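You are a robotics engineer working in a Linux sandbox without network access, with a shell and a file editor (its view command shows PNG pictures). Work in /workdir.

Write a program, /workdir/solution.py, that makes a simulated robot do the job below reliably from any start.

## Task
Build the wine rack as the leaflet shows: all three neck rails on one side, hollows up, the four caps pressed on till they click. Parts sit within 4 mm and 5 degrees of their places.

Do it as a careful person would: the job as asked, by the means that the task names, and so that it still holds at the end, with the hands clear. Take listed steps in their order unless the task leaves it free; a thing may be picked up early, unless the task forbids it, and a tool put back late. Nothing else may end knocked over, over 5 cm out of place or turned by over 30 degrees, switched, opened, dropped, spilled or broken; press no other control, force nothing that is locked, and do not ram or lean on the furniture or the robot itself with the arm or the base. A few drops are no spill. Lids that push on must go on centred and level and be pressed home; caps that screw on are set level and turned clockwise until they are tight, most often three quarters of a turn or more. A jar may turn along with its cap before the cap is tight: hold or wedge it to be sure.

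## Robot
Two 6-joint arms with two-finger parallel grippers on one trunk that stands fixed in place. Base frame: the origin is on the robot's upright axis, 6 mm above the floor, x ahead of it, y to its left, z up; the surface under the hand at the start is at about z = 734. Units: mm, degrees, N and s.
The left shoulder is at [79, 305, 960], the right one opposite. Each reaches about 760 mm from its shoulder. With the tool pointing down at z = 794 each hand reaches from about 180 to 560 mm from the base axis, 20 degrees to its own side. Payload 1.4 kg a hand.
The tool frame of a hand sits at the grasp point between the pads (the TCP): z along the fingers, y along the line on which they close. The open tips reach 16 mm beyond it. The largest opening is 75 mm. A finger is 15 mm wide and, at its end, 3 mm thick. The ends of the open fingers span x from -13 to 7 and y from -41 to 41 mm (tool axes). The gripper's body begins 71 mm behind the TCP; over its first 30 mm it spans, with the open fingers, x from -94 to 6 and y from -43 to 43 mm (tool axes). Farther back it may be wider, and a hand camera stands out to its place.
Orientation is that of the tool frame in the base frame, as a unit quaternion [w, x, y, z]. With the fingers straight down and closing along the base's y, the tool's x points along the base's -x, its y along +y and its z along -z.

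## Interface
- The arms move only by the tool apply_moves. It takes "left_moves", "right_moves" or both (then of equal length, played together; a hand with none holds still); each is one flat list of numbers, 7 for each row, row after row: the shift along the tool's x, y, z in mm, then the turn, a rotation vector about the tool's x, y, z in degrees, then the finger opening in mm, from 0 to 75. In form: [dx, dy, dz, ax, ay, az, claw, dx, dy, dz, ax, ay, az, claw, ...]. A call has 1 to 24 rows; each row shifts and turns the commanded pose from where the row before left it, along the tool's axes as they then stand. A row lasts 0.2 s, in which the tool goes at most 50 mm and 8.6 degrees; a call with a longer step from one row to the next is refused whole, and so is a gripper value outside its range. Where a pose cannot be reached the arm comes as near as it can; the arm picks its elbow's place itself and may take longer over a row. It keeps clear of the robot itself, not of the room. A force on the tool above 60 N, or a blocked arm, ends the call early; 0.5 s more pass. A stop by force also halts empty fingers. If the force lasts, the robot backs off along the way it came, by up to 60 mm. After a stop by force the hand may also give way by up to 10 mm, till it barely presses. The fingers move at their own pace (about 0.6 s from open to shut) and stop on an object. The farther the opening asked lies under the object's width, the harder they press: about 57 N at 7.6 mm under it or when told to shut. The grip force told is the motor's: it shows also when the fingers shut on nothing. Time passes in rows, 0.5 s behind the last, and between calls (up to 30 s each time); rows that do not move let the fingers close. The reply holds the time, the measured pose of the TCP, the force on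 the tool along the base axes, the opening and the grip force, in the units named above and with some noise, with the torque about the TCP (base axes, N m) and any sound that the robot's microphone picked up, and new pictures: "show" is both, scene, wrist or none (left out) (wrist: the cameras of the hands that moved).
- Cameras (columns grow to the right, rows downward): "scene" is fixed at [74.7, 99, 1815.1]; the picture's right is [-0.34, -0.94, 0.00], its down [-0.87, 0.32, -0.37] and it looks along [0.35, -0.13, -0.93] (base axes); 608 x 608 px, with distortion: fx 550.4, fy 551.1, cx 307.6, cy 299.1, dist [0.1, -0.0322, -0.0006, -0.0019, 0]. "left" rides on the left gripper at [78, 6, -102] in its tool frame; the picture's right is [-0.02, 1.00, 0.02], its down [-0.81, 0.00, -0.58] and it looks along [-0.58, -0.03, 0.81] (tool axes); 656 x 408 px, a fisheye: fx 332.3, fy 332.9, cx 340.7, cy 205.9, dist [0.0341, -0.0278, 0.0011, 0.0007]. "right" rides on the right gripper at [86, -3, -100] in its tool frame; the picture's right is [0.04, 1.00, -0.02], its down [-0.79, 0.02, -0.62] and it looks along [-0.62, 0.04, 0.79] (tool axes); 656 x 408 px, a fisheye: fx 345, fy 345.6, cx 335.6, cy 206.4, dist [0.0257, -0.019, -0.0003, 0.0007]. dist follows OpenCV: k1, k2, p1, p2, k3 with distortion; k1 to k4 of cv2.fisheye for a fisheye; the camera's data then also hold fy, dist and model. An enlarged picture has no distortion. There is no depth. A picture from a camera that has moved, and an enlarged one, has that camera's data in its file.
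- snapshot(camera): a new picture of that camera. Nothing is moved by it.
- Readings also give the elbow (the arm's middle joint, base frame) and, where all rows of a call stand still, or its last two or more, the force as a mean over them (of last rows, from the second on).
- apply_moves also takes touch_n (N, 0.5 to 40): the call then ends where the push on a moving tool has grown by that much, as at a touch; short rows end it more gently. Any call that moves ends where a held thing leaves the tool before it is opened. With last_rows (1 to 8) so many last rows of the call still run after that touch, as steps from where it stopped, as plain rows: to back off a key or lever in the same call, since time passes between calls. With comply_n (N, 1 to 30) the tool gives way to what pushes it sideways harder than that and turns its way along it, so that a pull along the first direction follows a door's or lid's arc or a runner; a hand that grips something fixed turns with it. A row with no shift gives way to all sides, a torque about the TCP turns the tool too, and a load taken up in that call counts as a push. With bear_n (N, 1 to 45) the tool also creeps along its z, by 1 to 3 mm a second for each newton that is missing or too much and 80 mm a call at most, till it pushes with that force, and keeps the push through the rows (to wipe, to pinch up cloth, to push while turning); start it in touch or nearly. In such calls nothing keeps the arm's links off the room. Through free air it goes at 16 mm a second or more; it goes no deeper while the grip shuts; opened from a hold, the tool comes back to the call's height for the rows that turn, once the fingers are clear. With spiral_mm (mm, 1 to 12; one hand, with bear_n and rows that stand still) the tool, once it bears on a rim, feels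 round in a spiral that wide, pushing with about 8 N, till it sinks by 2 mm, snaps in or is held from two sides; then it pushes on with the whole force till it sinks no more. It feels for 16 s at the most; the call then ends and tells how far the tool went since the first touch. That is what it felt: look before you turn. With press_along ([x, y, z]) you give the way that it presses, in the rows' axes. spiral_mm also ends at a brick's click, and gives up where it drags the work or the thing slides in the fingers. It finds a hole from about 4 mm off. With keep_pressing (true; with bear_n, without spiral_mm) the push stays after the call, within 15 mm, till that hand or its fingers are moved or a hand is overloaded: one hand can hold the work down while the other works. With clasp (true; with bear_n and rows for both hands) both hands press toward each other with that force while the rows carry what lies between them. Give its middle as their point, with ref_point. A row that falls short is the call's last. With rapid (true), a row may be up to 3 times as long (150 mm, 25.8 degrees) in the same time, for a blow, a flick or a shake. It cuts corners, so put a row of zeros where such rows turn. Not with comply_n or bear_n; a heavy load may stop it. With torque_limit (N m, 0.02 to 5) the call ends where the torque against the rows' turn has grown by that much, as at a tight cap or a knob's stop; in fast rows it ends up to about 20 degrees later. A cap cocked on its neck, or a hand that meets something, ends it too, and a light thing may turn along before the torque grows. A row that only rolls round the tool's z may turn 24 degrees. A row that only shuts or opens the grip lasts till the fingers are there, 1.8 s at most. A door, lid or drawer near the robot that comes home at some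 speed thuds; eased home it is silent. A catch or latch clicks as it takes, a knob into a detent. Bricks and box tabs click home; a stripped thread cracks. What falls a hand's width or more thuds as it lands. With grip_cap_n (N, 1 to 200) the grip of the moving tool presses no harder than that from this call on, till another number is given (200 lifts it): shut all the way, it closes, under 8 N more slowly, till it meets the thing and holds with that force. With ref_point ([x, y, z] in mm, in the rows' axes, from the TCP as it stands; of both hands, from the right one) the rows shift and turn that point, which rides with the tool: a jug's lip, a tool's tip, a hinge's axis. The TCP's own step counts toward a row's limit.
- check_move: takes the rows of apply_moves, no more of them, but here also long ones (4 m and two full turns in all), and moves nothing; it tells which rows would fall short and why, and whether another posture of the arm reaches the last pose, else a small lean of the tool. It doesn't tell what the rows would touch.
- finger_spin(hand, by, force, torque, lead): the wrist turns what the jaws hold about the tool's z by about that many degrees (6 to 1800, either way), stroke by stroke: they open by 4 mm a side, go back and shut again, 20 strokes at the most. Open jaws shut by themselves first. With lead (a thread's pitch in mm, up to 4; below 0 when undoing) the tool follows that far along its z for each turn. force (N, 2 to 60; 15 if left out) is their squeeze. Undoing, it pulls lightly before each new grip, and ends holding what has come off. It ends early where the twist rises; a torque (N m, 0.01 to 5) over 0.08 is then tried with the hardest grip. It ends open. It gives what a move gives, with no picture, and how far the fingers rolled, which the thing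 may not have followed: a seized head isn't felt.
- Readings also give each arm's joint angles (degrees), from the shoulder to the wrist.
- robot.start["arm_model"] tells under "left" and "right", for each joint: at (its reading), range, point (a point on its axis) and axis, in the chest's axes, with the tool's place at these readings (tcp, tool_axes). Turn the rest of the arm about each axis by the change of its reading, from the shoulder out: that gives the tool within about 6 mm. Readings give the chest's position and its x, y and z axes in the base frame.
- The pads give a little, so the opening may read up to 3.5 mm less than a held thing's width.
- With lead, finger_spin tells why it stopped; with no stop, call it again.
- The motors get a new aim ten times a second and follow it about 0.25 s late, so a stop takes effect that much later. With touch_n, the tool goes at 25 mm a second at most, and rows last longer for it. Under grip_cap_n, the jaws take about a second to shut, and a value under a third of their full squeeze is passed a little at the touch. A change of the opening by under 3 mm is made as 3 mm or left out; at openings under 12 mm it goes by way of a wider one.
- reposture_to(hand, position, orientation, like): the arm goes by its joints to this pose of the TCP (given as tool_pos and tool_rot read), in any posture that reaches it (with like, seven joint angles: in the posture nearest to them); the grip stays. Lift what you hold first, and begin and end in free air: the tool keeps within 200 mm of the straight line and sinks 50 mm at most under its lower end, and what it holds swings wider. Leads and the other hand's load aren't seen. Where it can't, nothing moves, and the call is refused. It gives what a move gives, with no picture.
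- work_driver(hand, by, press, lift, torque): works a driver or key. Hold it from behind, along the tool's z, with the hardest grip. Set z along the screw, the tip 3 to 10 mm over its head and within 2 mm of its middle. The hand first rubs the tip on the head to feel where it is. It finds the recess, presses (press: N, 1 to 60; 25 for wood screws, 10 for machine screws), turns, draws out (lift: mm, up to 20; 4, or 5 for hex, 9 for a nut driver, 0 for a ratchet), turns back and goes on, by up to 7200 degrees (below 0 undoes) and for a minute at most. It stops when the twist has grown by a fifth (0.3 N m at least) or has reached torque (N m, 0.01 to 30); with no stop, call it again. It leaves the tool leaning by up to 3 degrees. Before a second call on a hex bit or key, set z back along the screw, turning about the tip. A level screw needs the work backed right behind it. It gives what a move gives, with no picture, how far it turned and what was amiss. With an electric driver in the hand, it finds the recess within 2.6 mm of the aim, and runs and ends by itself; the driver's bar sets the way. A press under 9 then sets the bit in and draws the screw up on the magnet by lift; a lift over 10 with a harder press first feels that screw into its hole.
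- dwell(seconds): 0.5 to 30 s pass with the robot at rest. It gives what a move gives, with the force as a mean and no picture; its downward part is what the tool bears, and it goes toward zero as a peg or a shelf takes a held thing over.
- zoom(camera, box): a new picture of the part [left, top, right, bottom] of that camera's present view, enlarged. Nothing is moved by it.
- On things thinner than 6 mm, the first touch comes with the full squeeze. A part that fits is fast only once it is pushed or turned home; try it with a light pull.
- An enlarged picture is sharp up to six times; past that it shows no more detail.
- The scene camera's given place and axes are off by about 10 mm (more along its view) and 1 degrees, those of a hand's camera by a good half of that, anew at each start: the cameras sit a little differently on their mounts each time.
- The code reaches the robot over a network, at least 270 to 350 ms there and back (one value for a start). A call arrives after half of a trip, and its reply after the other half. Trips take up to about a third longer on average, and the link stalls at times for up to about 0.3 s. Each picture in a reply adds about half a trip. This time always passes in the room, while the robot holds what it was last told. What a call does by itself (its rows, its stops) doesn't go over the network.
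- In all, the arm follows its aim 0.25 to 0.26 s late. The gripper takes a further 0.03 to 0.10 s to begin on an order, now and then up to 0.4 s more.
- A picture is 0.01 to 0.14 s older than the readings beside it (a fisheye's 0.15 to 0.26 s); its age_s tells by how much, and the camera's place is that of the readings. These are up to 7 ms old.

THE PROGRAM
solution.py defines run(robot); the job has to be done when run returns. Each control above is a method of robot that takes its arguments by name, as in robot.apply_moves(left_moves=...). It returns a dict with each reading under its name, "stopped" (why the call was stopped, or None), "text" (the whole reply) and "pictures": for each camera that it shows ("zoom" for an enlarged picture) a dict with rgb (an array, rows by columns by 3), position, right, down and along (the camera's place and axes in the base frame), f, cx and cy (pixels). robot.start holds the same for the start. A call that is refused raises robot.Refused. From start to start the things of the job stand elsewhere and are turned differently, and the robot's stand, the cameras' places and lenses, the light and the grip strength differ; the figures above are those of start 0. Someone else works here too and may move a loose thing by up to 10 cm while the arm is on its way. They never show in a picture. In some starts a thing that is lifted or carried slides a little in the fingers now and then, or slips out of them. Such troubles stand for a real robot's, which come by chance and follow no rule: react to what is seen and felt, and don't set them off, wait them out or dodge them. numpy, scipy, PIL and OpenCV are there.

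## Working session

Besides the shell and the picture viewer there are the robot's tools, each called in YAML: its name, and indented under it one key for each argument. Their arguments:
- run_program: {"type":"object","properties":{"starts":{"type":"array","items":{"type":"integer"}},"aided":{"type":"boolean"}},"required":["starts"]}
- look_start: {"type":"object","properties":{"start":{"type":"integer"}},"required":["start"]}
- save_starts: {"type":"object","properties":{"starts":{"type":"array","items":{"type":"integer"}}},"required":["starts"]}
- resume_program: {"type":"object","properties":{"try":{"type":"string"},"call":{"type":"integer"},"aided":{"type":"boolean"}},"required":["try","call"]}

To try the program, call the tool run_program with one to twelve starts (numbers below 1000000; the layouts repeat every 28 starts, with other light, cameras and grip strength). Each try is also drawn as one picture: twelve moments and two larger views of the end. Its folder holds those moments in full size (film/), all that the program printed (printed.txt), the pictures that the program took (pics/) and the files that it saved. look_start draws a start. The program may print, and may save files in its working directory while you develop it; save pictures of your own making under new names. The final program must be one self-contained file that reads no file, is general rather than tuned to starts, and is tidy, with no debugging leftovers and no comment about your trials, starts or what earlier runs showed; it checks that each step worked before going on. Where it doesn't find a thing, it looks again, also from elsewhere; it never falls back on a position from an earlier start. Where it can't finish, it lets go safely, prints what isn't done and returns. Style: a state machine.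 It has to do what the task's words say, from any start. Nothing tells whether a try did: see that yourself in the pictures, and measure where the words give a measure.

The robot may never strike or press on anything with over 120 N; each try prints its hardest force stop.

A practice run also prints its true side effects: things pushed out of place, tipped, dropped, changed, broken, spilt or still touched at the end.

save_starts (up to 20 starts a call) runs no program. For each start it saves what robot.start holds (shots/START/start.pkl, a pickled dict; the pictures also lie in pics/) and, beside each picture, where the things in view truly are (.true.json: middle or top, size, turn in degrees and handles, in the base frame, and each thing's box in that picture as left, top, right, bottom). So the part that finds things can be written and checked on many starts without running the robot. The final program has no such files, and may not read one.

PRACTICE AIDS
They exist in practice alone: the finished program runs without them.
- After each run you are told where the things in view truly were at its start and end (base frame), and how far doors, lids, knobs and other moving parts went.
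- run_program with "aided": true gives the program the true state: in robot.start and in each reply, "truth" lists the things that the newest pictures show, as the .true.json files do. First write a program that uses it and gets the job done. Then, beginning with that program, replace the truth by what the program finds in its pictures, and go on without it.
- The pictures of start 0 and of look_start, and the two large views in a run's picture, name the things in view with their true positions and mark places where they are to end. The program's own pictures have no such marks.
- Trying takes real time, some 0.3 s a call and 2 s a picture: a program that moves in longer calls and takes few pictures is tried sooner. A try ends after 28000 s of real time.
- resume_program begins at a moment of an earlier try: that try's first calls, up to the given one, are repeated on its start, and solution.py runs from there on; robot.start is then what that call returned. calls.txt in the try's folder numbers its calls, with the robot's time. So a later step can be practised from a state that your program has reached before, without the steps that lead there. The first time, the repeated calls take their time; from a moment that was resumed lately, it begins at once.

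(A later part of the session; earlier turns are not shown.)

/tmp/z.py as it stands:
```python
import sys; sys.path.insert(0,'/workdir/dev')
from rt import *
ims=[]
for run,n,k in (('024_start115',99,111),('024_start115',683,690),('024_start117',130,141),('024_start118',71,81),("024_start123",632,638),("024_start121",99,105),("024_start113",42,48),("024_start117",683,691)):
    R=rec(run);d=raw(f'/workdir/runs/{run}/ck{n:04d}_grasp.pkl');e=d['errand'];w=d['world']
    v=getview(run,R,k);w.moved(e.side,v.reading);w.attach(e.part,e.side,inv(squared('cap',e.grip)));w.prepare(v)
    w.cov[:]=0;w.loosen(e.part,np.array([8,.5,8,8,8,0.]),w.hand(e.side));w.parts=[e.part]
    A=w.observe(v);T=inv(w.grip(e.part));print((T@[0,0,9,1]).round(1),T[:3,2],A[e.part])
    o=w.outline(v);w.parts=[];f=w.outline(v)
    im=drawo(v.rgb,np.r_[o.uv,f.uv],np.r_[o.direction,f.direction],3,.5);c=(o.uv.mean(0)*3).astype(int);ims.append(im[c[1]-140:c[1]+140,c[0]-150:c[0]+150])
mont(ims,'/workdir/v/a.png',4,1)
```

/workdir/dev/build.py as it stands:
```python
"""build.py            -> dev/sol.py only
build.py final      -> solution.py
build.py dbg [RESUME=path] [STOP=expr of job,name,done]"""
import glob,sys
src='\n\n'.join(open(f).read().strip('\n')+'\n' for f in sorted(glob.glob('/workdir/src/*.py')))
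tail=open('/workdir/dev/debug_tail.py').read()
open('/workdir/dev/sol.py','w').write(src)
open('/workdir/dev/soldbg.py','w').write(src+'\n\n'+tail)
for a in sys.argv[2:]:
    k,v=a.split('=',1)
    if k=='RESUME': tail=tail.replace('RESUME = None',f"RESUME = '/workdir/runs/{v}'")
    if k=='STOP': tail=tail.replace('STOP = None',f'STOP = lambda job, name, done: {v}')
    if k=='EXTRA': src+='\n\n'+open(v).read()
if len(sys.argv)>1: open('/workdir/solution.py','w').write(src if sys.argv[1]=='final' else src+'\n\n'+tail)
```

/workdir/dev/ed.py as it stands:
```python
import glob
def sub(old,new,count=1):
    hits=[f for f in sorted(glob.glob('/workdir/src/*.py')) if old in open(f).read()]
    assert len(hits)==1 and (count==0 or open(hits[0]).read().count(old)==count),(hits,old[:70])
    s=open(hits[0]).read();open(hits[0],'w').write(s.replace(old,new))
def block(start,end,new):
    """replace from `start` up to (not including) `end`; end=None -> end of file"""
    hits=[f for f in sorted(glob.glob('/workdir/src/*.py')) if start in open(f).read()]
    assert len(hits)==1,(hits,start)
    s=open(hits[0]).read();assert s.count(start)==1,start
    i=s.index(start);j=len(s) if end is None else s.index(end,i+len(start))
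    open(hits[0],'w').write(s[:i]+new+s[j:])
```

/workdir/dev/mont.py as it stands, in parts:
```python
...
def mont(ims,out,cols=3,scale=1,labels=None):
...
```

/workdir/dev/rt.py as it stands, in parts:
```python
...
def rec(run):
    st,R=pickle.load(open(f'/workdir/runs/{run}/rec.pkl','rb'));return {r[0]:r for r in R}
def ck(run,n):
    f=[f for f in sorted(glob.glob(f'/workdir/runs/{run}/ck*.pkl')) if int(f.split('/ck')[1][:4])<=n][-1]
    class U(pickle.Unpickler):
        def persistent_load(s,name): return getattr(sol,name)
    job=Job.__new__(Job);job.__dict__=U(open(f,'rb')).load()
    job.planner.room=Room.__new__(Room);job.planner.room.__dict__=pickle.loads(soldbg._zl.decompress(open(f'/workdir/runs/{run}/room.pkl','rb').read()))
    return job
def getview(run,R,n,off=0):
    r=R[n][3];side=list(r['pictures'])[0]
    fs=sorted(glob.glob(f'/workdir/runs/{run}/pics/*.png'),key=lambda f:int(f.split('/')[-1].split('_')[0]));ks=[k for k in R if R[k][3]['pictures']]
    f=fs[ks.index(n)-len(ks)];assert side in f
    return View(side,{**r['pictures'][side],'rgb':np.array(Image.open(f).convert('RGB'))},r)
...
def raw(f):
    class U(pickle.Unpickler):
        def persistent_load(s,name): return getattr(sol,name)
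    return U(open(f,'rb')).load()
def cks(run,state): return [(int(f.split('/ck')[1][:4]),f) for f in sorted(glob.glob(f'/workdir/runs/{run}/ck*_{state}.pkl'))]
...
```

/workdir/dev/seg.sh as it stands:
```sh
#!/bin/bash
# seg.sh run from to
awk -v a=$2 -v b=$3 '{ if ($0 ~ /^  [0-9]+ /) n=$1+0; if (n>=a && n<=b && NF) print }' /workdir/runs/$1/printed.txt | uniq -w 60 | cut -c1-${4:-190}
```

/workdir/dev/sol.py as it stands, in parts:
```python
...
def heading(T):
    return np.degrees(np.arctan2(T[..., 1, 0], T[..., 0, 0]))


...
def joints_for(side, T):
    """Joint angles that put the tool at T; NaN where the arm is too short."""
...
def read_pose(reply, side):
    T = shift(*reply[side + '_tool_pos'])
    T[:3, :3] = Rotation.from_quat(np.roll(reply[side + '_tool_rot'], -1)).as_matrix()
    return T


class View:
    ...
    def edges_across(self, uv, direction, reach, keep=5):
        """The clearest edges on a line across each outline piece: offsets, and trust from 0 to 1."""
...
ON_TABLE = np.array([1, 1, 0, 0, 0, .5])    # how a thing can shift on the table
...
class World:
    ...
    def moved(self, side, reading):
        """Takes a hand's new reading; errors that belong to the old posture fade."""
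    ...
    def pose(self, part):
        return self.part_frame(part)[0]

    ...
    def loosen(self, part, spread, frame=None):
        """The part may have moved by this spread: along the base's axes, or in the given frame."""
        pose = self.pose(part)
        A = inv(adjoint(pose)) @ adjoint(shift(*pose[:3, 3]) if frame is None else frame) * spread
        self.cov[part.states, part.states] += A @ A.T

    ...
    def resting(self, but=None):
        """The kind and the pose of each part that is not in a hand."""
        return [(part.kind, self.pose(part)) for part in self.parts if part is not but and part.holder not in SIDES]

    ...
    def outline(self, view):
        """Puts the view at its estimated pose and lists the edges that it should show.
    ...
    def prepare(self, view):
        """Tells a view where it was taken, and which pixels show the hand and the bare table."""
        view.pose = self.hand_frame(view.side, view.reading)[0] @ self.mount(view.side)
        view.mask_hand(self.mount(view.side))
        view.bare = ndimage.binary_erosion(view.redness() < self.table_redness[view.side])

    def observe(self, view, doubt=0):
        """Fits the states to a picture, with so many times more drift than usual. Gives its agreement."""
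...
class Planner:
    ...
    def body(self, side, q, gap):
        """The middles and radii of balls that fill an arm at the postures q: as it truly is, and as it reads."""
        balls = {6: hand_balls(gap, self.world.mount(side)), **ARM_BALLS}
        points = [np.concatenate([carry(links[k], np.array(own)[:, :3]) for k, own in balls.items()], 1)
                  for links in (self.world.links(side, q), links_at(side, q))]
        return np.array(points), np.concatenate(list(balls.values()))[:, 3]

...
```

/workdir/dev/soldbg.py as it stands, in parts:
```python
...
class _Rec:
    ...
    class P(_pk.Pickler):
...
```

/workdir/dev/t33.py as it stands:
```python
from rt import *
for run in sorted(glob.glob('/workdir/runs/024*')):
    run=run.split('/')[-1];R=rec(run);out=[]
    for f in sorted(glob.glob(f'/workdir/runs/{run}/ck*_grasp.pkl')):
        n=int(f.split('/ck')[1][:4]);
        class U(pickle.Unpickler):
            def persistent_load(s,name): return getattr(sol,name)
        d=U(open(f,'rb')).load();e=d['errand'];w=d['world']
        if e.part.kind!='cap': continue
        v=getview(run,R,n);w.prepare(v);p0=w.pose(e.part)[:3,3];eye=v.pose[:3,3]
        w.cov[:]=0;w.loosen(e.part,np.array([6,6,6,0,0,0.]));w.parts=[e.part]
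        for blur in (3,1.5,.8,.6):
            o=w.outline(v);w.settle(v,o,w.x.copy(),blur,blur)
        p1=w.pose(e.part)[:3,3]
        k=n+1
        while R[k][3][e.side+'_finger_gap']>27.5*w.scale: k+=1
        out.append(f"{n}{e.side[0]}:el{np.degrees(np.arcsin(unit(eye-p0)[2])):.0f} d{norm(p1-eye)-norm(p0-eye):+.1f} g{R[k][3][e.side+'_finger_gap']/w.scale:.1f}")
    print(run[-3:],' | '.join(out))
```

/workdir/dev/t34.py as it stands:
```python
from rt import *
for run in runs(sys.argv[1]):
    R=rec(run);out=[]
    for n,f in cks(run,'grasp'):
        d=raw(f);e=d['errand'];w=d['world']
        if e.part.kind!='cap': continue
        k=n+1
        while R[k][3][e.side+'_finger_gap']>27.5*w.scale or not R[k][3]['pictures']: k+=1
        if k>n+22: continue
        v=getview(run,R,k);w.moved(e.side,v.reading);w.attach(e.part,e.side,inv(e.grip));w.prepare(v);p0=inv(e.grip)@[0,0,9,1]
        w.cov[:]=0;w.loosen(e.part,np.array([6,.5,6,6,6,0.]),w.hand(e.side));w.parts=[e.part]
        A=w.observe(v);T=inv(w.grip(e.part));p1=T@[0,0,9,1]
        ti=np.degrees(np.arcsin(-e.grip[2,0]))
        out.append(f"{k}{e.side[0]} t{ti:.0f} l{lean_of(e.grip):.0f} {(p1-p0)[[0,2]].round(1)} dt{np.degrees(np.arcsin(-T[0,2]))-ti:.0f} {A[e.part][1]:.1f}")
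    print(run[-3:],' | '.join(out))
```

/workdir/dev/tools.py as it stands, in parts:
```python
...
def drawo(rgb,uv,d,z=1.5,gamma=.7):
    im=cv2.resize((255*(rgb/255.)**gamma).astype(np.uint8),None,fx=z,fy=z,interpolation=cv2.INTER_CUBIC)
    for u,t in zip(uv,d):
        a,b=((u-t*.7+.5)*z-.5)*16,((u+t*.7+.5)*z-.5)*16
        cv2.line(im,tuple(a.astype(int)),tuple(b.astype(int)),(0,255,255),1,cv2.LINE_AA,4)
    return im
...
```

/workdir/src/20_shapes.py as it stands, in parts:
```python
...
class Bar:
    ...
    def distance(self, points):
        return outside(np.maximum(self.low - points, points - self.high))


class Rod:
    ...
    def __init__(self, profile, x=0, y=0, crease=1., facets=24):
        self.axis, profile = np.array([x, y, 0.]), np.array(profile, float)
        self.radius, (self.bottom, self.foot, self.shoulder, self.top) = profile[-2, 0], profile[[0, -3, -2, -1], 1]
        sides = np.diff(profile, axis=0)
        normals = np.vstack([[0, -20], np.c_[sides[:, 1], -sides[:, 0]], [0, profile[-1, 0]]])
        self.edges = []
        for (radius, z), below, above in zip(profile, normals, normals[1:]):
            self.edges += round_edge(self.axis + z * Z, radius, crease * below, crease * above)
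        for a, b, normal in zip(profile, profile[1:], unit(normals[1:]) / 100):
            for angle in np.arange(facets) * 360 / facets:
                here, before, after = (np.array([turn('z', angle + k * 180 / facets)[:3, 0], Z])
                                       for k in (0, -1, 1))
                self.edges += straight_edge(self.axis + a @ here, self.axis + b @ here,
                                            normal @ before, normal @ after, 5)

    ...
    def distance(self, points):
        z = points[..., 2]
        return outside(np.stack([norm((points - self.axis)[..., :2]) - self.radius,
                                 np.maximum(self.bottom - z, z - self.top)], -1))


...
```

View /workdir/v/a.png

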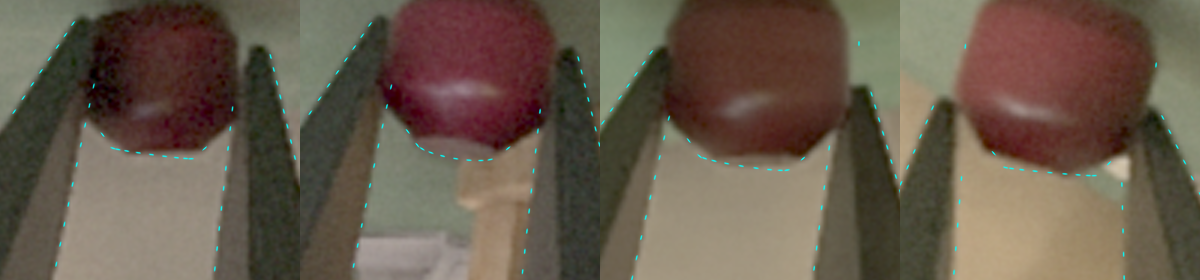

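```bash
cd /workdir/dev && python - <<'EOF'
from ed import *
sub("""        self.radius, (self.bottom, self.foot, self.shoulder, self.top) = profile[-2, 0], profile[[0, -3, -2, -1], 1]
""","""        self.radius, self.bottom, self.top = profile[:, 0].max(), profile[0, 1], profile[-1, 1]
        self.foot, self.shoulder = profile[profile[:, 0] == self.radius, 1]
""")
EOF
python build.py; python /tmp/z.py; python t34.py 024 | cut -c1-200;  python t33.py
```

```text
[-0.8 -0.6 12.1  1. ] [-0.73  0.03 -0.68] (np.float64(80.8391568276179), np.float64(0.8497689461997475))
[ 0.9 -0.1 11.3  1. ] [-0.54  0.01 -0.84] (np.float64(81.52013692381765), np.float64(0.9540817873057197))
[ 4.2 -0.8 15.8  1. ] [-0.69  0.05 -0.72] (np.float64(93.64949577463904), np.float64(0.8055049021327338))
[ 7.8  1.2 15.7  1. ] [-0.76 -0.06 -0.65] (np.float64(97.62581469544432), np.float64(0.5701972047715876))
[-2.2  0.  11.4  1. ] [-0.64 -0.   -0.77] (np.float64(80.21452605991362), np.float64(0.9147491772176854))
[-2.   0.1  9.   1. ] [-0.56 -0.01 -0.83] (np.float64(82.25520618162233), np.float64(0.9353765366629471))
[-1.2  0.   9.6  1. ] [-0.1 -0.  -1. ] (np.float64(84.819430484098), np.float64(0.8848943731789872))
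[-2.8 -0.  11.3  1. ] [ 0.39 -0.02 -0.92] (np.float64(94.40973591808826), np.float64(0.8703055579338719))
112 594r t40 l0 [ 0.4 -1.7] dt-1 0.9 | 621r t25 l0 [ 0.1 -1.3] dt-5 1.0 | 652r t35 l0 [-0.2  0.9] dt-1 0.9 | 679r t25 l0 [ 0.5 -0.6] dt-4 1.0
113 48r t10 l0 [ 0.1 -0.8] dt-4 0.8 | 68r t10 l0 [ 1.6 -0.4] dt-1 0.8 | 592r t40 l0 [ 1.4 -1.3] dt-0 0.9 | 620r t20 l0 [ 0.6 -0.3] dt-5 0.9 | 646r t40 l0 [ 2.6 -0.5] dt-0 1.0 | 674r t20 l0 [ 0.7 -1.3]
114 79r t-5 l0 [ 1.7 -2.9] dt-2 0.9 | 108l t43 l16 [ 0.7 -4.8] dt-1 0.7 | 133l t42 l20 [-4.3 -2.2] dt-6 0.6
115 111r t44 l12 [-7.4  3.4] dt2 0.9 | 690r t35 l0 [ 0.7 -0.8] dt-2 1.0 | 721r t15 l0 [-2.5  2.7] dt-2 0.7 | 748r t25 l0 [ 2.3 -0.1] dt-1 1.0
117 141r t42 l20 [ 0.7 -1.5] dt-0 0.7 | 164r t42 l20 [ 2.6 -1.5] dt-0 0.9 | 691l t-25 l0 [-0.3  1.2] dt2 0.9 | 732r t40 l0 [ 1.3 -0.6] dt-0 1.0 | 762r t35 l0 [-0.6 -1. ] dt-1 0.9 | 795l t40 l0 [-1.7 -
118 81r t44 l24 [ 2.2 -0.4] dt2 0.6 | 565r t40 l0 [ 1.  -1.9] dt-0 0.9 | 591r t25 l0 [ 0.9 -0.4] dt-3 0.9 | 617r t20 l0 [ 1.1 -0.9] dt-6 1.0 | 645r t30 l0 [-0.5 -0.6] dt-3 0.9
121 105l t35 l0 [-2.2 -3.2] dt-1 0.9 | 620l t40 l0 [-0.2 -2.2] dt0 0.9 | 652r t35 l0 [ 1.8 -1.3] dt0 1.0 | 680r t40 l0 [-1.7 -1.6] dt-2 0.9 | 712r t20 l0 [ 0.8 -2.2] dt-4 0.9
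122 99r t-10 l0 [ 1.3 -1. ] dt-1 0.9 | 637r t40 l0 [ 0.5 -1.6] dt1 0.9 | 665r t30 l0 [ 2.3 -0.7] dt-1 1.0 | 692r t30 l0 [ 1.2 -1. ] dt-3 1.0 | 710r t30 l0 [ 1.9 -0.5] dt-3 0.9 | 741l t30 l0 [ 0.4 -1.6
123 577r t40 l0 [ 0.7 -1.1] dt0 0.9 | 610l t35 l0 [-0.3 -0.7] dt-0 0.9 | 638l t40 l0 [-2.7 -0.7] dt-0 0.9 | 703l t40 l0 [ 1.6 -2.1] dt-1 0.9 | 730l t25 l0 [-6.   5.9] dt5 0.8
125 618r t40 l0 [ 1.7 -2.9] dt-1 0.9 | 635r t40 l0 [ 2.9 -3.6] dt-1 0.9 | 663r t35 l0 [-6.7  5.2] dt8 0.9 | 699l t-25 l0 [ 0.3 -2.3] dt0 0.9 | 732r t25 l0 [1.9 0. ] dt-1 0.9
112 588r:el27 d-2.7 g23.9 | 615r:el41 d-0.9 g24.1 | 646r:el31 d-1.3 g23.9 | 673r:el41 d-0.8 g23.9
113 42r:el52 d-1.1 g24.8 | 61r:el53 d-1.2 g24.8 | 584r:el24 d-3.0 g24.3 | 614r:el43 d-1.0 g24.8 | 639r:el24 d-3.1 g24.8 | 666r:el43 d-1.2 g24.8
114 72r:el69 d+0.4 g24.3 | 95l:el21 d-3.4 g24.3 | 119l:el24 d-2.9 g24.3
115 99r:el21 d-2.8 g23.2 | 133r:el20 d-2.4 g18.6 | 683r:el29 d-1.5 g24.7 | 715r:el48 d-1.7 g24.7 | 740r:el39 d-1.8 g24.3
117 130r:el22 d-2.5 g23.9 | 152r:el22 d-2.8 g23.9 | 683l:el88 d-2.5 g24.2 | 726r:el26 d-1.8 g24.2 | 753r:el31 d-1.5 g24.7 | 789l:el28 d-1.7 g24.4 | 815l:el29 d-1.7 g24.2
118 71r:el19 d-2.7 g23.5 | 558r:el26 d-2.5 g23.8 | 585r:el40 d-0.3 g23.8 | 611r:el45 d-0.6 g24.2 | 639r:el36 d-0.8 g24.2
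121 99l:el34 d-1.3 g24.3 | 612l:el28 d-2.7 g24.3 | 645r:el33 d-1.7 g24.3 | 673r:el29 d-1.8 g24.3 | 705r:el45 d-0.5 g24.3
122 92r:el72 d+1.0 g24.3 | 629r:el26 d-2.7 g24.4 | 659r:el35 d-1.4 g24.1 | 686r:el35 d-1.0 g24.3 | 703r:el34 d-1.3 g24.1 | 735l:el36 d-1.4 g24.1
123 570r:el25 d-3.0 g23.9 | 602l:el29 d-2.1 g24.1 | 632l:el24 d-2.6 g24.1 | 694l:el24 d-3.2 g23.9 | 723l:el39 d+0.4 g24.2
125 611r:el25 d-3.0 g23.8 | 628r:el24 d-2.8 g23.9 | 656r:el29 d-1.7 g23.8 | 690l:el88 d-2.9 g24.0 | 722r:el40 d-1.3 g23.8
```

View /workdir/v/a.png

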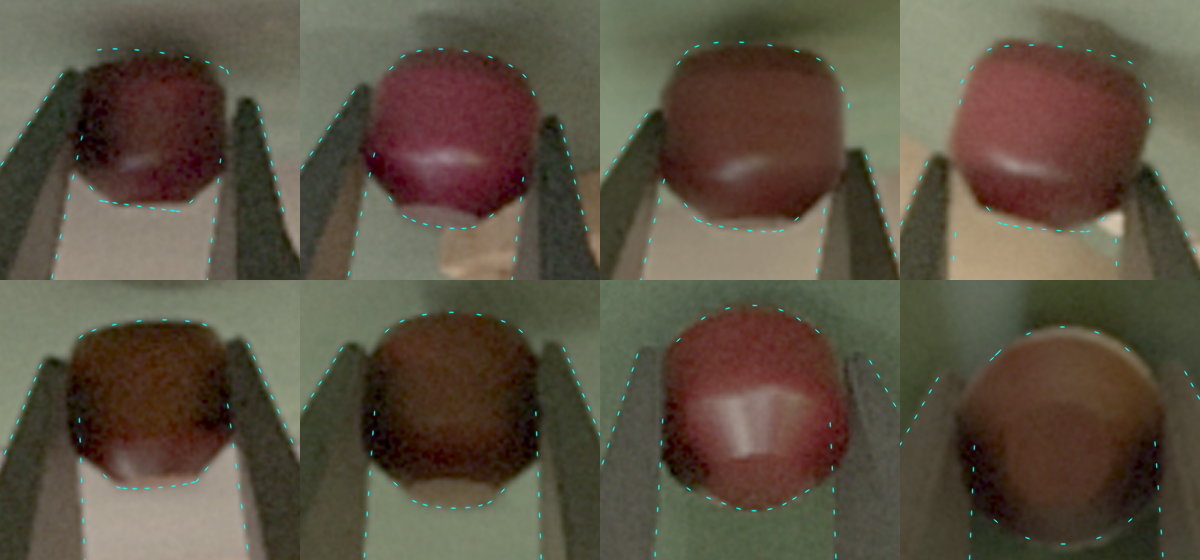

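```bash
cd /workdir && sed -i "s/| uniq -w 60 | cut/| awk '\/see\/ {if(!p)print; else l=\$0; p=1; next} {if(l)print l; l=\"\"; p=0; print}' | cut/" dev/seg.sh; dev/seg.sh 024_start122 156 168 170;  dev/seg.sh 024_start122 184 186 170; echo; dev/seg.sh 024_start117 379 394 170
```

```text
  156 l2 gap21.6 F[1.0 -0.6 -0.6] goal[0.4 -0.3 67.6 -0.3 -0.1 0.2] 
    see base(626,0.98)[-0.4 -0.3 0.1 0.0 -0.0 -0.3] bottle rail(351,0.97)[-0.2 -0.0 0.1 -0.0 0.2 -0.0] low: s1.0054
INSERT #156 done 1 t723 
  157 l3 gap21.6 F[1.8 -2.3 -0.4] goal[-0.7 -1.2 61.2 0.1 0.1 -0.1] 
  158 l3 gap21.6 F[-3.1 3.3 -0.5] goal[-0.2 1.1 61.7 0.1 -0.0 -0.0] 
  159 l2 gap21.6 F[-2.1 2.2 -1.1] goal[-0.2 1.1 61.7 0.1 -0.0 -0.0] 
    see base(633,0.95)[0.5 -0.5 0.1 -0.0 0.0 0.1] bottle rail(351,0.97)[-0.1 -0.0 0.0 -0.0 0.0 -0.0] low: s1.0054
  160 l3 gap21.6 F[0.7 -1.2 -0.4] goal[0.2 -0.3 60.6 -0.1 0.1 -0.1] 
  161 l6 gap21.6 F[-0.6 0.6 1.5] goal[0.3 -0.7 53.1 -0.2 0.2 -0.1] 
  162 l6 gap21.6 F[-0.6 0.0 0.8] goal[0.0 -0.6 41.2 -0.2 0.2 0.1] 
  163 l6 gap21.6 F[-0.4 0.1 1.2] goal[0.2 -0.6 30.2 -0.3 0.1 -0.1] 
  164 l6 gap21.6 F[-1.2 1.7 0.6] goal[1.2 -1.0 19.6 -0.2 0.0 -0.1] 
  165 l6 gap21.6 F[-1.0 1.1 0.9] goal[0.6 -0.8 8.8 -0.3 0.1 0.1] 
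  166 l6 gap21.6 F[-1.3 2.1 4.3] goal[0.7 -1.0 -0.4 -0.3 -0.0 0.1] 
RELEASE #166 done 1 t751 
  167 l2 gap21.6 F[-1.7 1.9 3.1] goal[0.7 -1.0 -0.3 -0.3 -0.0 0.1] 
    see base(688,0.97)[0.5 0.9 0.4 -0.1 -0.0 0.4] bottle rail(352,0.64)[-0.3 0.0 0.3 0.1 0.0 -0.0] low: s1.0054
    see base(612,0.95)[0.5 0.9 0.4 -0.1 -0.0 0.4] bottle rail(332,0.82)[-4.9 0.1 3.9 0.2 2.2 -0.0] low: s1.0054
TROUBLE the bottle rail is not in its place ['release']
Trouble: the bottle rail is not in its place.
RECOVER #167 done 1 t754 
  168 l3 gap21.6 F[-0.9 0.7 1.7] goal[-3.5 -0.5 3.1 -0.2 2.2 -0.5] 
  184 l6 gap21.6 F[-0.6 0.2 1.1] goal[-0.5 -0.5 8.0 0.0 0.1 -0.0] 
  185 l6 gap21.6 F[-0.9 -0.1 6.7] goal[-1.2 -0.5 -0.3 -0.2 0.4 0.2] 
RELEASE #185 done 1 t805 
  186 l2 gap21.6 F[-0.2 -0.4 6.6] goal[-1.2 -0.5 -0.3 -0.2 0.4 0.2] 
    see base(709,0.97)[1.2 0.5 -0.4 0.1 -0.1 0.3] bottle rail(353,0.67)[-0.2 0.0 0.2 0.1 0.3 0.0] low: s1.0054
    see base(626,0.97)[1.1 0.4 -0.5 0.0 -0.1 0.4] bottle rail(332,0.77)[-4.1 -0.1 3.2 0.1 1.9 -0.2] low: s1.0054
TROUBLE the bottle rail is not in its place ['release']
Trouble: the bottle rail is not in its place.
RECOVER #186 done 1 t809 

  379 l6 gap22.6 F[1.1 -0.7 0.6] goal[0.3 0.6 20.1 -0.3 0.1 0.2] 
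  380 l6 gap22.6 F[1.0 -0.3 0.8] goal[0.5 1.0 9.9 -0.1 0.1 0.2] 
  381 l6 gap22.6 F[1.3 -0.6 3.2] goal[1.5 0.9 -0.6 -0.1 -0.4 0.1] 
RELEASE #381 done 6 t1299 
  382 l2 gap22.6 F[1.6 -0.5 2.1] goal[1.5 0.8 -0.6 -0.1 -0.4 0.1] 
    see base(731,0.98)[0.2 -0.0 -0.2 0.0 -0.0 -0.1] neck rail(350,0.54)[-0.1 0.0 -0.1 0.0 -0.0 -0.0] low: s1.0536
    see base(730,0.98)[0.1 0.1 -0.4 0.0 -0.0 -0.1] neck rail(350,0.50)[-0.2 0.1 -0.1 0.1 -0.0 -0.0] low: n4(350,0.50) s1.0536
TROUBLE the neck rail is not in its place ['release']
Trouble: the neck rail is not in its place.
RECOVER #382 done 6 t1305 
  383 l3 gap22.6 F[-3.5 1.2 0.2] goal[0.7 1.1 -0.6 -0.2 -0.4 0.2] 
  384 r3 gap28.3 F[1.2 -0.7 1.2] 
  385 l21 gap22.6 F[-5.9 2.6 -3.1] goal[1.4 1.2 71.3 -0.2 -0.4 -0.0] 
  386 l2 gap22.6 F[-3.9 1.8 -2.6] goal[1.3 1.3 71.3 -0.3 -0.4 0.0] 
    see base(530,0.96)[-0.6 1.0 0.1 0.1 0.0 -0.1] neck rail(350,0.69)[0.1 0.0 0.1 0.0 -0.0 0.0] low: s1.0536
    see base(531,0.96)[-0.5 1.0 0.0 0.1 0.0 -0.1] neck rail(349,0.69)[0.1 0.0 0.1 0.1 -0.0 0.0] low: s1.0536
CARRY #386 done 6 t1332 
  387 l5 gap22.6 F[0.5 0.3 -0.4] goal[-0.5 0.9 70.3 -0.1 0.0 -0.4] 
  388 l2 gap22.6 F[1.4 -0.5 0.0] goal[-0.5 0.9 70.3 -0.1 0.0 -0.4] 
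    see base(540,0.95)[-0.3 -0.2 -0.1 -0.0 -0.0 -0.1] neck rail(348,0.64)[0.1 -0.0 -0.0 0.0 0.1 -0.0] low: s1.0535
    see base(540,0.95)[-0.5 -0.0 -0.3 -0.0 0.0 -0.1] neck rail(348,0.64)[0.2 0.0 -0.1 0.1 0.1 -0.0] low: s1.0536
INSERT #388 done 6 t1337 
  389 l3 gap22.6 F[3.5 -0.7 -0.1] goal[-0.4 -0.1 63.6 0.1 0.3 -0.0] 
  390 l2 gap22.6 F[3.1 -0.8 -0.1] goal[-0.3 -0.2 63.6 0.1 0.3 -0.0] 
    see base(556,0.96)[-0.4 0.7 0.0 0.0 -0.0 -0.0] neck rail(349,0.50)[-0.3 0.0 -0.0 0.1 0.0 0.0] low: s1.0535
    see base(556,0.96)[-0.4 0.7 0.0 0.0 -0.0 -0.0] neck rail(350,0.55)[-0.4 0.2 0.1 0.4 -0.0 0.0] low: s1.0535
TROUBLE the neck rail does not show over its place ['insert']
Trouble: the neck rail does not show over its place.
RECOVER #390 done 6 t1343 
  391 l3 gap22.6 F[-0.5 0.4 0.4] goal[-2.1 1.4 62.0 -0.0 0.3 0.0] 
  392 r3 gap28.3 F[1.5 -0.7 0.9] 
  393 l5 gap22.6 F[-5.9 2.9 -3.8] goal[-1.6 1.8 72.0 0.0 0.3 -0.3] 
  394 l2 gap22.6 F[-4.0 1.9 -2.9] goal[-1.3 1.7 72.0 0.0 0.3 -0.3] 
    see base(538,0.96)[0.3 -0.3 -0.1 0.0 -0.0 0.1] neck rail(350,0.59)[0.0 0.0 0.1 0.0 -0.1 0.0] low: s1.0535
    see base(537,0.96)[0.2 -0.3 -0.2 0.0 -0.0 0.0] neck rail(350,0.59)[0.0 0.2 0.1 0.3 -0.1 0.0] low: s1.0535
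CARRY #394 done 6 t1353 
```

```bash
cd /workdir/dev && cat >> rt.py <<'EOF'
def drawf(w,v,z=1.5,box=None):
    o=w.outline(v);off,tr=v.edges_across(o.uv,o.direction,3);f=((np.abs(off)<1.3)&(tr>.2)).any(1)
    im=drawo(v.rgb,o.uv[f],o.direction[f],z)
    for u in o.uv[~f]: cv2.circle(im,tuple(((u+.5)*z).astype(int)),2,(255,0,0),-1)
    return im if box is None else np.ascontiguousarray(im[int(box[1]*z):int(box[3]*z),int(box[0]*z):int(box[2]*z)])
def refit(run,n,c=None):
    R=rec(run);j=ck(run,c or n-1);w=j.world;v=getview(run,R,n);w.moved(v.side,v.reading);w.prepare(v);w.loosen(j.base,ON_TABLE);w.observe(v);return w,v,j
EOF
python -c "
from rt import *
L=[('024_start122',167),('024_start117',382),('024_start117',390)]
mont([drawf(*refit(r,n)[:2],1.7,(190,0,480,300)) for r,n in L],'/workdir/v/a.png',3,1)"
```

```text
(no output)
```

View /workdir/v/a.png

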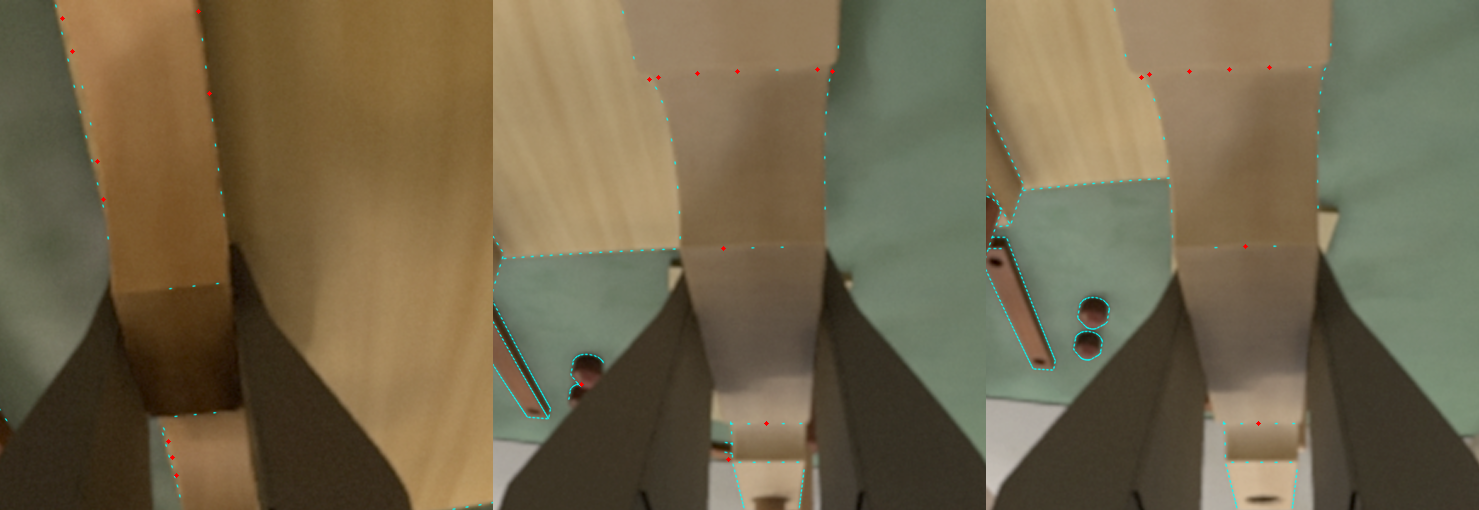

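```bash
cd /workdir/dev && python -c "
from rt import *
for n,f in cks('024_start114','choose')[::3]:
    w=raw(f)['world'];print(n,[(p.kind[0],w.pose(p)[:2,3].round().tolist(),round(heading(w.pose(p)))) for p in w.parts if p.kind=='neck rail' and p.holder=='table'])
"; grep -n "n2(" ../runs/024_start114/printed.txt | head -3 | cut -c1-200; ./seg.sh 024_start123 641 680 170; echo; ./seg.sh 024_start125 64 80 190
```

```text
37 [('n', [343.0, 484.0], 89), ('n', [522.0, 395.0], 80), ('n', [577.0, 369.0], 78)]
110 [('n', [343.0, 484.0], 89), ('n', [521.0, 395.0], 80), ('n', [577.0, 369.0], 78)]
178 [('n', [343.0, 484.0], 89), ('n', [577.0, 369.0], 78)]
257 [('n', [343.0, 483.0], 89), ('n', [577.0, 369.0], 78)]
346 [('n', [343.0, 483.0], 89), ('n', [577.0, 369.0], 78)]
410 [('n', [324.0, 504.0], 89)]
500 [('n', [324.0, 503.0], 89)]
484:    see base(968,0.95)[0.4 -0.3 -0.1 -0.0 0.0 -0.1] lower upright(198,0.97)[0.1 -0.1 -0.1 -0.0 0.0 0.0] low: n2(78,0.47) s0.9851
510:    see base(0,0.80)[-0.1 -0.3 -0.7 0.0 0.0 -0.1] neck rail(529,0.16)[-0.5 -3.2 -0.6 0.0 -0.0 0.1] low: n2(529,0.16) s0.9851
511:    see base(0,0.80)[-0.5 -0.4 -0.5 0.0 0.0 -0.2] neck rail(535,0.24)[-2.3 -3.3 -0.4 0.0 -0.0 0.1] low: n2(535,0.24) s0.9851
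  641 l2 gap23.4 F[-2.7 0.5 -1.7] goal[0.7 3.3 22.8 0.5 0.3 0.1] 
    see base(1090,0.95)[1.3 0.4 -0.9 -0.0 -0.0 -0.0] cap(38,0.91)[-0.0 0.1 -0.1 0.1 0.0 0.0] low: s0.9707
INSERT #641 done 18 t2518 
  642 l3 gap23.4 F[5.6 -0.7 2.9] goal[-0.3 -0.2 17.3 0.3 0.1 -0.0] 
  643 l3 gap23.4 F[0.8 0.2 0.4] goal[0.4 -0.8 15.5 0.0 -0.1 -0.0] 
  644 l2 gap23.4 F[0.6 -0.2 0.2] goal[0.4 -0.8 15.5 0.0 -0.1 -0.0] 
    see base(1164,0.95)[-0.3 -1.0 -0.1 -0.0 0.0 -0.2] cap(38,0.91)[-0.1 0.1 0.0 0.1 0.1 0.0] low: s0.9707
  645 l3 gap23.4 F[5.8 -1.0 2.4] goal[0.9 -0.1 13.0 -0.3 0.2 0.1] 
  646 l3 gap23.4 F[2.9 -0.1 0.2] goal[-0.1 -0.6 13.1 0.1 -0.2 0.2] 
  647 l5 gap23.4 F[2.1 -0.7 5.8] goal[3.2 -2.8 12.3 -1.3 -0.9 -0.4] 
PRESS #647 done 18 t2538 
  648 l8 gap23.4 F[-2.8 0.7 6.5] goal[2.5 -4.7 11.1 -1.5 -1.0 -0.4] 
  649 l8 gap23.4 F[-3.0 0.2 10.0] goal[3.6 -4.3 9.2 -1.6 -1.1 -0.4] 
  650 l8 gap23.5 F[-1.6 -0.1 12.6] goal[2.8 -2.6 4.1 -0.9 -0.4 -0.4] 
  651 l8 gap23.5 F[-2.1 -0.2 16.7] goal[3.8 -2.8 2.9 -0.9 -0.5 -0.5] 
  652 l8 gap23.5 F[-0.5 -0.1 18.0] goal[2.1 -1.8 -3.3 -0.0 0.0 -0.6] 
  653 l8 gap23.5 F[0.6 0.1 19.2] goal[1.9 -1.5 -6.3 0.2 0.3 -0.6] 
  654 l8 gap23.5 F[-0.6 -0.4 23.0] goal[2.1 -1.4 -9.5 0.6 0.4 -0.6] 
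  655 l7 gap23.5 F[2.6 -0.9 28.3] goal[2.9 -1.2 -10.4 0.3 0.4 -0.6] 
  656 l7 gap23.5 F[0.5 -0.2 31.6] goal[1.8 -2.5 -12.0 0.4 0.6 -0.7] 
  657 l13 gap23.5 F[4.6 -0.8 12.5] goal[2.1 -0.9 0.7 0.1 -0.4 -0.7] 
  658 l12 gap23.5 F[0.5 -0.4 -0.4] goal[2.9 -1.1 4.5 -0.5 -0.6 -0.5] 
TROUBLE the cap did not click ['press']
Trouble: the cap did not click.
RECOVER #658 done 18 t2770 
  659 l3 gap23.5 F[-3.2 -0.4 -1.2] goal[4.7 0.5 4.7 -0.4 -0.6 -0.4] 
  660 r3 gap41.3 F[-0.8 -0.4 1.2] 
  661 l7 gap23.5 F[-5.3 0.8 -3.2] goal[4.3 0.9 23.9 -0.3 -0.4 -0.4] 
  662 l2 gap23.5 F[-3.8 0.5 -2.2] goal[4.3 0.9 23.9 -0.3 -0.4 -0.4] 
    see base(1020,0.96)[0.3 1.6 -0.4 0.0 0.0 0.4] cap(38,0.91)[0.1 -0.1 1.7 -0.5 -0.3 0.0] low: s0.9706
CARRY #662 done 18 t2816 
  663 l5 gap23.5 F[-4.9 1.0 -3.0] goal[1.9 2.0 24.4 0.3 0.2 -0.4] 
  664 l2 gap23.5 F[-3.7 0.3 -2.2] goal[2.0 2.1 24.4 0.3 0.2 -0.4] 
    see base(1050,0.97)[-0.3 -0.1 0.1 0.0 0.0 -0.0] cap(38,0.88)[-0.2 0.4 0.3 0.4 0.2 0.0] low: s0.9706
INSERT #664 done 18 t2822 
  665 l3 gap23.5 F[6.5 -0.5 4.3] goal[0.5 -0.3 18.7 -0.1 -0.2 0.2] 
  666 l3 gap23.5 F[3.4 -0.1 5.7] goal[2.4 -2.5 17.9 -0.6 -0.8 0.1] 
  667 l3 gap23.5 F[3.2 -0.3 6.5] goal[2.4 -2.4 17.5 -0.8 -0.8 0.1] 
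  668 l3 gap23.5 F[-3.6 0.6 2.6] goal[1.9 -1.7 17.1 -0.6 -0.5 0.1] 
TROUBLE something holds up the left hand ['insert', 'steer', 'check_free']
Trouble: something holds up the left hand.
RECOVER #668 done 18 t2857 
  669 l5 gap23.5 F[-3.0 0.1 -2.2] goal[3.8 0.2 18.1 -0.3 -0.4 0.1] 
  670 r3 gap41.3 F[-1.6 0.4 -0.3] 
  671 l4 gap23.5 F[-4.6 0.2 -2.5] goal[3.7 0.5 22.2 -0.3 -0.2 0.1] 
  672 l2 gap23.5 F[-3.4 0.3 -2.2] goal[3.7 0.5 22.2 -0.3 -0.2 0.1] 
    see base(1096,0.97)[0.8 0.3 -0.2 -0.0 0.0 -0.0] cap(38,0.82)[-0.2 0.4 0.1 0.7 0.4 -0.0] low: s0.9706
CARRY #672 done 18 t2876 
  673 l5 gap23.5 F[1.4 -0.6 -0.6] goal[2.2 1.2 22.5 0.5 0.2 0.1] 
  674 l2 gap23.5 F[1.8 -0.3 -0.1] goal[2.2 1.2 22.5 0.5 0.2 0.1] 
    see base(1094,0.95)[-0.3 -1.4 0.1 -0.0 0.0 -0.1] cap(38,0.82)[-0.2 0.3 0.0 0.5 0.3 -0.0] low: s0.9706
INSERT #674 done 18 t2881 
  675 l3 gap23.5 F[5.2 -0.5 3.1] goal[0.5 1.1 18.5 0.2 -0.1 -0.3] 
  676 l3 gap23.5 F[4.1 -0.4 4.2] goal[2.3 -1.3 18.1 -0.6 -0.4 0.0] 
  677 l3 gap23.5 F[-2.1 0.8 1.9] goal[0.9 -2.2 17.7 -1.0 -0.4 -0.2] 
  678 l3 gap23.5 F[-1.5 0.6 2.9] goal[1.2 -1.9 17.5 -0.5 -0.5 -0.0] 
  679 l3 gap23.5 F[1.0 -0.3 5.6] goal[2.0 -2.2 17.1 -0.7 -0.6 -0.0] 
TROUBLE something holds up the left hand ['insert', 'steer', 'check_free']
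Trouble: something holds up the left hand.
RECOVER #679 done 18 t2925 
  680 l5 gap23.5 F[-4.4 0.1 -2.5] goal[4.8 -0.9 18.6 -0.3 -0.5 0.1] 

  64 r17 gap26.7 F[1.1 -1.8 1.4] 
CHOOSE #64 done 0 t352 
REACH #64 done 0 t355 left neck rail cost 11 tilt 30 lean -8 at [-5.1 0.2 19.8] from [639.1 343.1 739.4] to spot [274.2 -169.9 739.4]
  65 l4 gap36.7 F[0.1 0.4 -1.6] grip[174.1 246.1 -228.0 25.0 21.6 86.9] 
  66 l17 gap36.7 F[-4.4 2.1 -0.1] grip[176.2 106.6 -228.5 20.3 23.1 51.2] 
  67 l16 gap36.7 F[-7.0 1.6 -0.5] grip[89.8 21.0 -137.6 8.4 11.2 22.8] 
  68 l16 gap36.7 F[-2.9 0.1 0.4] grip[0.4 -3.6 -51.2 -0.0 0.2 0.3] 
  69 l2 gap36.7 F[1.8 -0.3 0.6] grip[0.2 -3.6 -51.5 -0.0 0.2 0.3] 
    see base(0,0.80)[-1.9 -8.1 0.0 -0.4 -0.1 0.2] neck rail(432,0.98)[4.1 -7.3 2.4 -0.3 -0.3 0.2] low: s0.9367
GRASP #69 done 0 t368 
  70 l3 gap36.7 F[-6.9 0.4 0.3] grip[0.2 -4.6 -51.1 0.3 -0.0 -0.2] 
  71 l4 gap36.7 F[-6.8 0.1 0.9] grip[0.2 -1.9 -35.9 -0.2 -0.2 -0.2] 
  72 l2 gap36.7 F[-5.2 0.1 0.4] grip[-0.1 -2.0 -35.7 -0.2 -0.2 -0.2] 
    see base(0,0.80)[-1.6 -2.9 -0.4 -0.1 0.1 0.1] neck rail(450,0.93)[1.0 -3.0 -0.2 -0.1 0.0 0.1] low: s0.9384
  73 l3 gap36.7 F[-1.4 -0.0 0.5] grip[-0.4 -1.7 -30.0 -0.2 -0.4 -0.1] 
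TROUBLE a pose is out of reach ['grasp', 'straddle', 'steer', 'move', 'reading_at']
Trouble: a pose is out of reach.
RECOVER #73 done 0 t374 
  74 l3 gap36.7 F[3.2 -0.4 -2.0] grip[-0.5 -0.6 -29.3 -0.4 -0.3 -0.1] 
  75 r3 gap26.7 F[-0.5 1.8 -1.8] 
CHOOSE #75 done 0 t376 
REACH #75 done 0 t378 left neck rail cost 13 tilt -15 lean 8 at [3.3 0.6 22.7] from [640.4 345.1 740.6] to spot [352.6 404.7 740.6]
  76 l23 gap36.7 F[10.3 -0.3 1.4] grip[-31.8 -61.3 -190.8 8.2 -10.0 -93.4] 
  77 l22 gap36.7 F[0.8 -0.1 -0.4] grip[0.7 0.3 -48.8 0.1 -0.1 -0.4] 
  78 l2 gap36.7 F[-5.7 1.0 0.3] grip[0.7 0.0 -48.7 0.1 -0.1 -0.4] 
    see base(45,0.80)[-3.1 -1.9 -0.6 -0.0 0.1 -0.2] neck rail(709,0.80)[-1.6 -4.2 -0.7 -0.1 0.1 -0.1] low: s0.9398
GRASP #78 done 0 t389 
  79 l3 gap36.7 F[-5.8 0.6 1.1] grip[1.0 3.3 -50.9 -0.2 -0.1 -0.1] 
  80 l4 gap36.7 F[-1.7 -0.2 -0.2] grip[-0.8 1.1 -34.4 0.3 0.1 0.0] 
```

```bash
cd /workdir/dev && grep -E "REACH #(62|63|69|70)" ../runs/024_start123/printed.txt; ./seg.sh 024_start123 704 716 150; python -c "
from rt import *
L=[('024_start123',644),('024_start123',674)]
mont([drawf(*refit(r,n,n)[:2],1.15) for r,n in L],'/workdir/v/a.png',2,1)
R=rec('024_start123')
for n,c in ((646,641),(656,641),(667,664)):
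  j=ck('024_start123',c);w=j.world;q=joints_for('left',read_pose(R[n][3],'left'));(P,_),r=j.planner.body('left',q[None],23.5);d=w.distance(P[0],w.resting())-r;i=np.argsort(d)[:5];print(q,[(k,r[k],d[k].round(1)) for k in i],len(r))
"
```

```text
REACH #628 done 18 t2464 left cap cost 4 tilt 40 lean 0 at [-3.7 6.4 18.6] from [438.5 -220.3 749.6] to seat [526.4 172.1 1013.6]
REACH #692 done 18 t3001 left cap cost 4 tilt 40 lean 0 at [-3.7 6.4 18.6] from [369.6 -192.3 749.6] to seat [527.6 173.0 1013.6]
  704 l21 gap23.2 F[-3.0 3.1 -3.3] goal[-247.1 -151.3 11.5 3.6 -3.7 -27.2] 
  705 l21 gap23.2 F[2.6 -0.3 1.8] goal[1.5 4.6 22.7 0.7 0.0 -0.1] 
  706 l2 gap23.2 F[2.8 -0.5 1.8] goal[1.6 4.6 22.8 0.7 0.0 -0.1] 
    see base(1028,0.96)[-0.2 -0.2 -0.9 -0.0 -0.0 -0.1] cap(38,0.91)[-0.2 0.1 0.4 0.0 0.1 -0.0] low: s0.9706
INSERT #706 done 18 t3043 
  707 l3 gap23.2 F[4.9 -0.4 2.6] goal[0.0 -0.3 18.2 0.1 0.2 -0.0] 
  708 l3 gap23.2 F[4.5 -0.6 2.4] goal[0.8 -0.1 14.2 0.1 0.1 0.0] 
  709 l2 gap23.2 F[3.9 -0.6 1.8] goal[0.7 -0.1 14.2 0.1 0.1 0.0] 
    see base(1164,0.95)[-0.0 -0.2 0.2 0.0 0.0 -0.0] cap(38,0.91)[-0.1 0.1 0.0 0.1 0.1 -0.0] low: s0.9706
  710 l6 gap23.2 F[4.9 -0.1 2.2] goal[0.3 -0.7 5.3 -0.1 -0.1 -0.0] 
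PRESS #710 done 18 t3060 
  711 l8 gap23.2 F[5.1 -0.2 4.8] goal[-0.8 -0.1 1.4 0.1 0.1 0.1] 
  712 l8 gap23.2 F[-2.2 0.6 5.0] goal[-0.3 -0.3 0.3 0.1 0.2 0.1] 
  713 l8 gap23.2 F[0.1 0.3 11.1] goal[-0.0 -0.7 -1.0 0.1 0.2 0.1] 
  714 l8 gap23.2 F[-1.7 0.5 13.4] goal[-0.8 -1.7 -2.8 0.2 0.6 -0.1] 
  715 l8 gap23.2 F[-0.8 -0.5 18.8] goal[0.5 0.9 -5.7 0.5 0.5 0.1] heard: snap 
  716 l15 gap23.2 F[0.3 0.5 -1.3] goal[0.1 -1.6 1.3 -0.2 -0.2 -0.1] 
RELEASE #716 done 18 t3197 
[-11.62  20.34  72.6   51.32  10.18  12.17] [(np.int64(19), np.float64(1.6258389261744965), np.float64(5.3)), (np.int64(21), np.float64(1.6258389261744965), np.float64(7.3)), (np.int64(18), np.float64(1.6258389261744965), np.float64(8.2)), (np.int64(25), np.float64(2.087248322147651), np.float64(8.6)), (np.int64(20), np.float64(1.6258389261744965), np.float64(9.6))] 88
[-11.38  21.01  77.05  47.12  11.07  12.92] [(np.int64(22), np.float64(1.6258389261744965), np.float64(-3.5)), (np.int64(31), np.float64(2.674496644295302), np.float64(-2.6)), (np.int64(25), np.float64(2.087248322147651), np.float64(-2.5)), (np.int64(20), np.float64(1.6258389261744965), np.float64(-2.1)), (np.int64(26), np.float64(2.087248322147651), np.float64(-1.4))] 88
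[-11.31  20.15  72.77  50.5   10.28  12.06] [(np.int64(18), np.float64(1.6258389261744965), np.float64(7.4)), (np.int64(19), np.float64(1.6258389261744965), np.float64(8.4)), (np.int64(20), np.float64(1.6258389261744965), np.float64(10.1)), (np.int64(24), np.float64(2.087248322147651), np.float64(10.6)), (np.int64(21), np.float64(1.6258389261744965), np.float64(10.9))] 88
```

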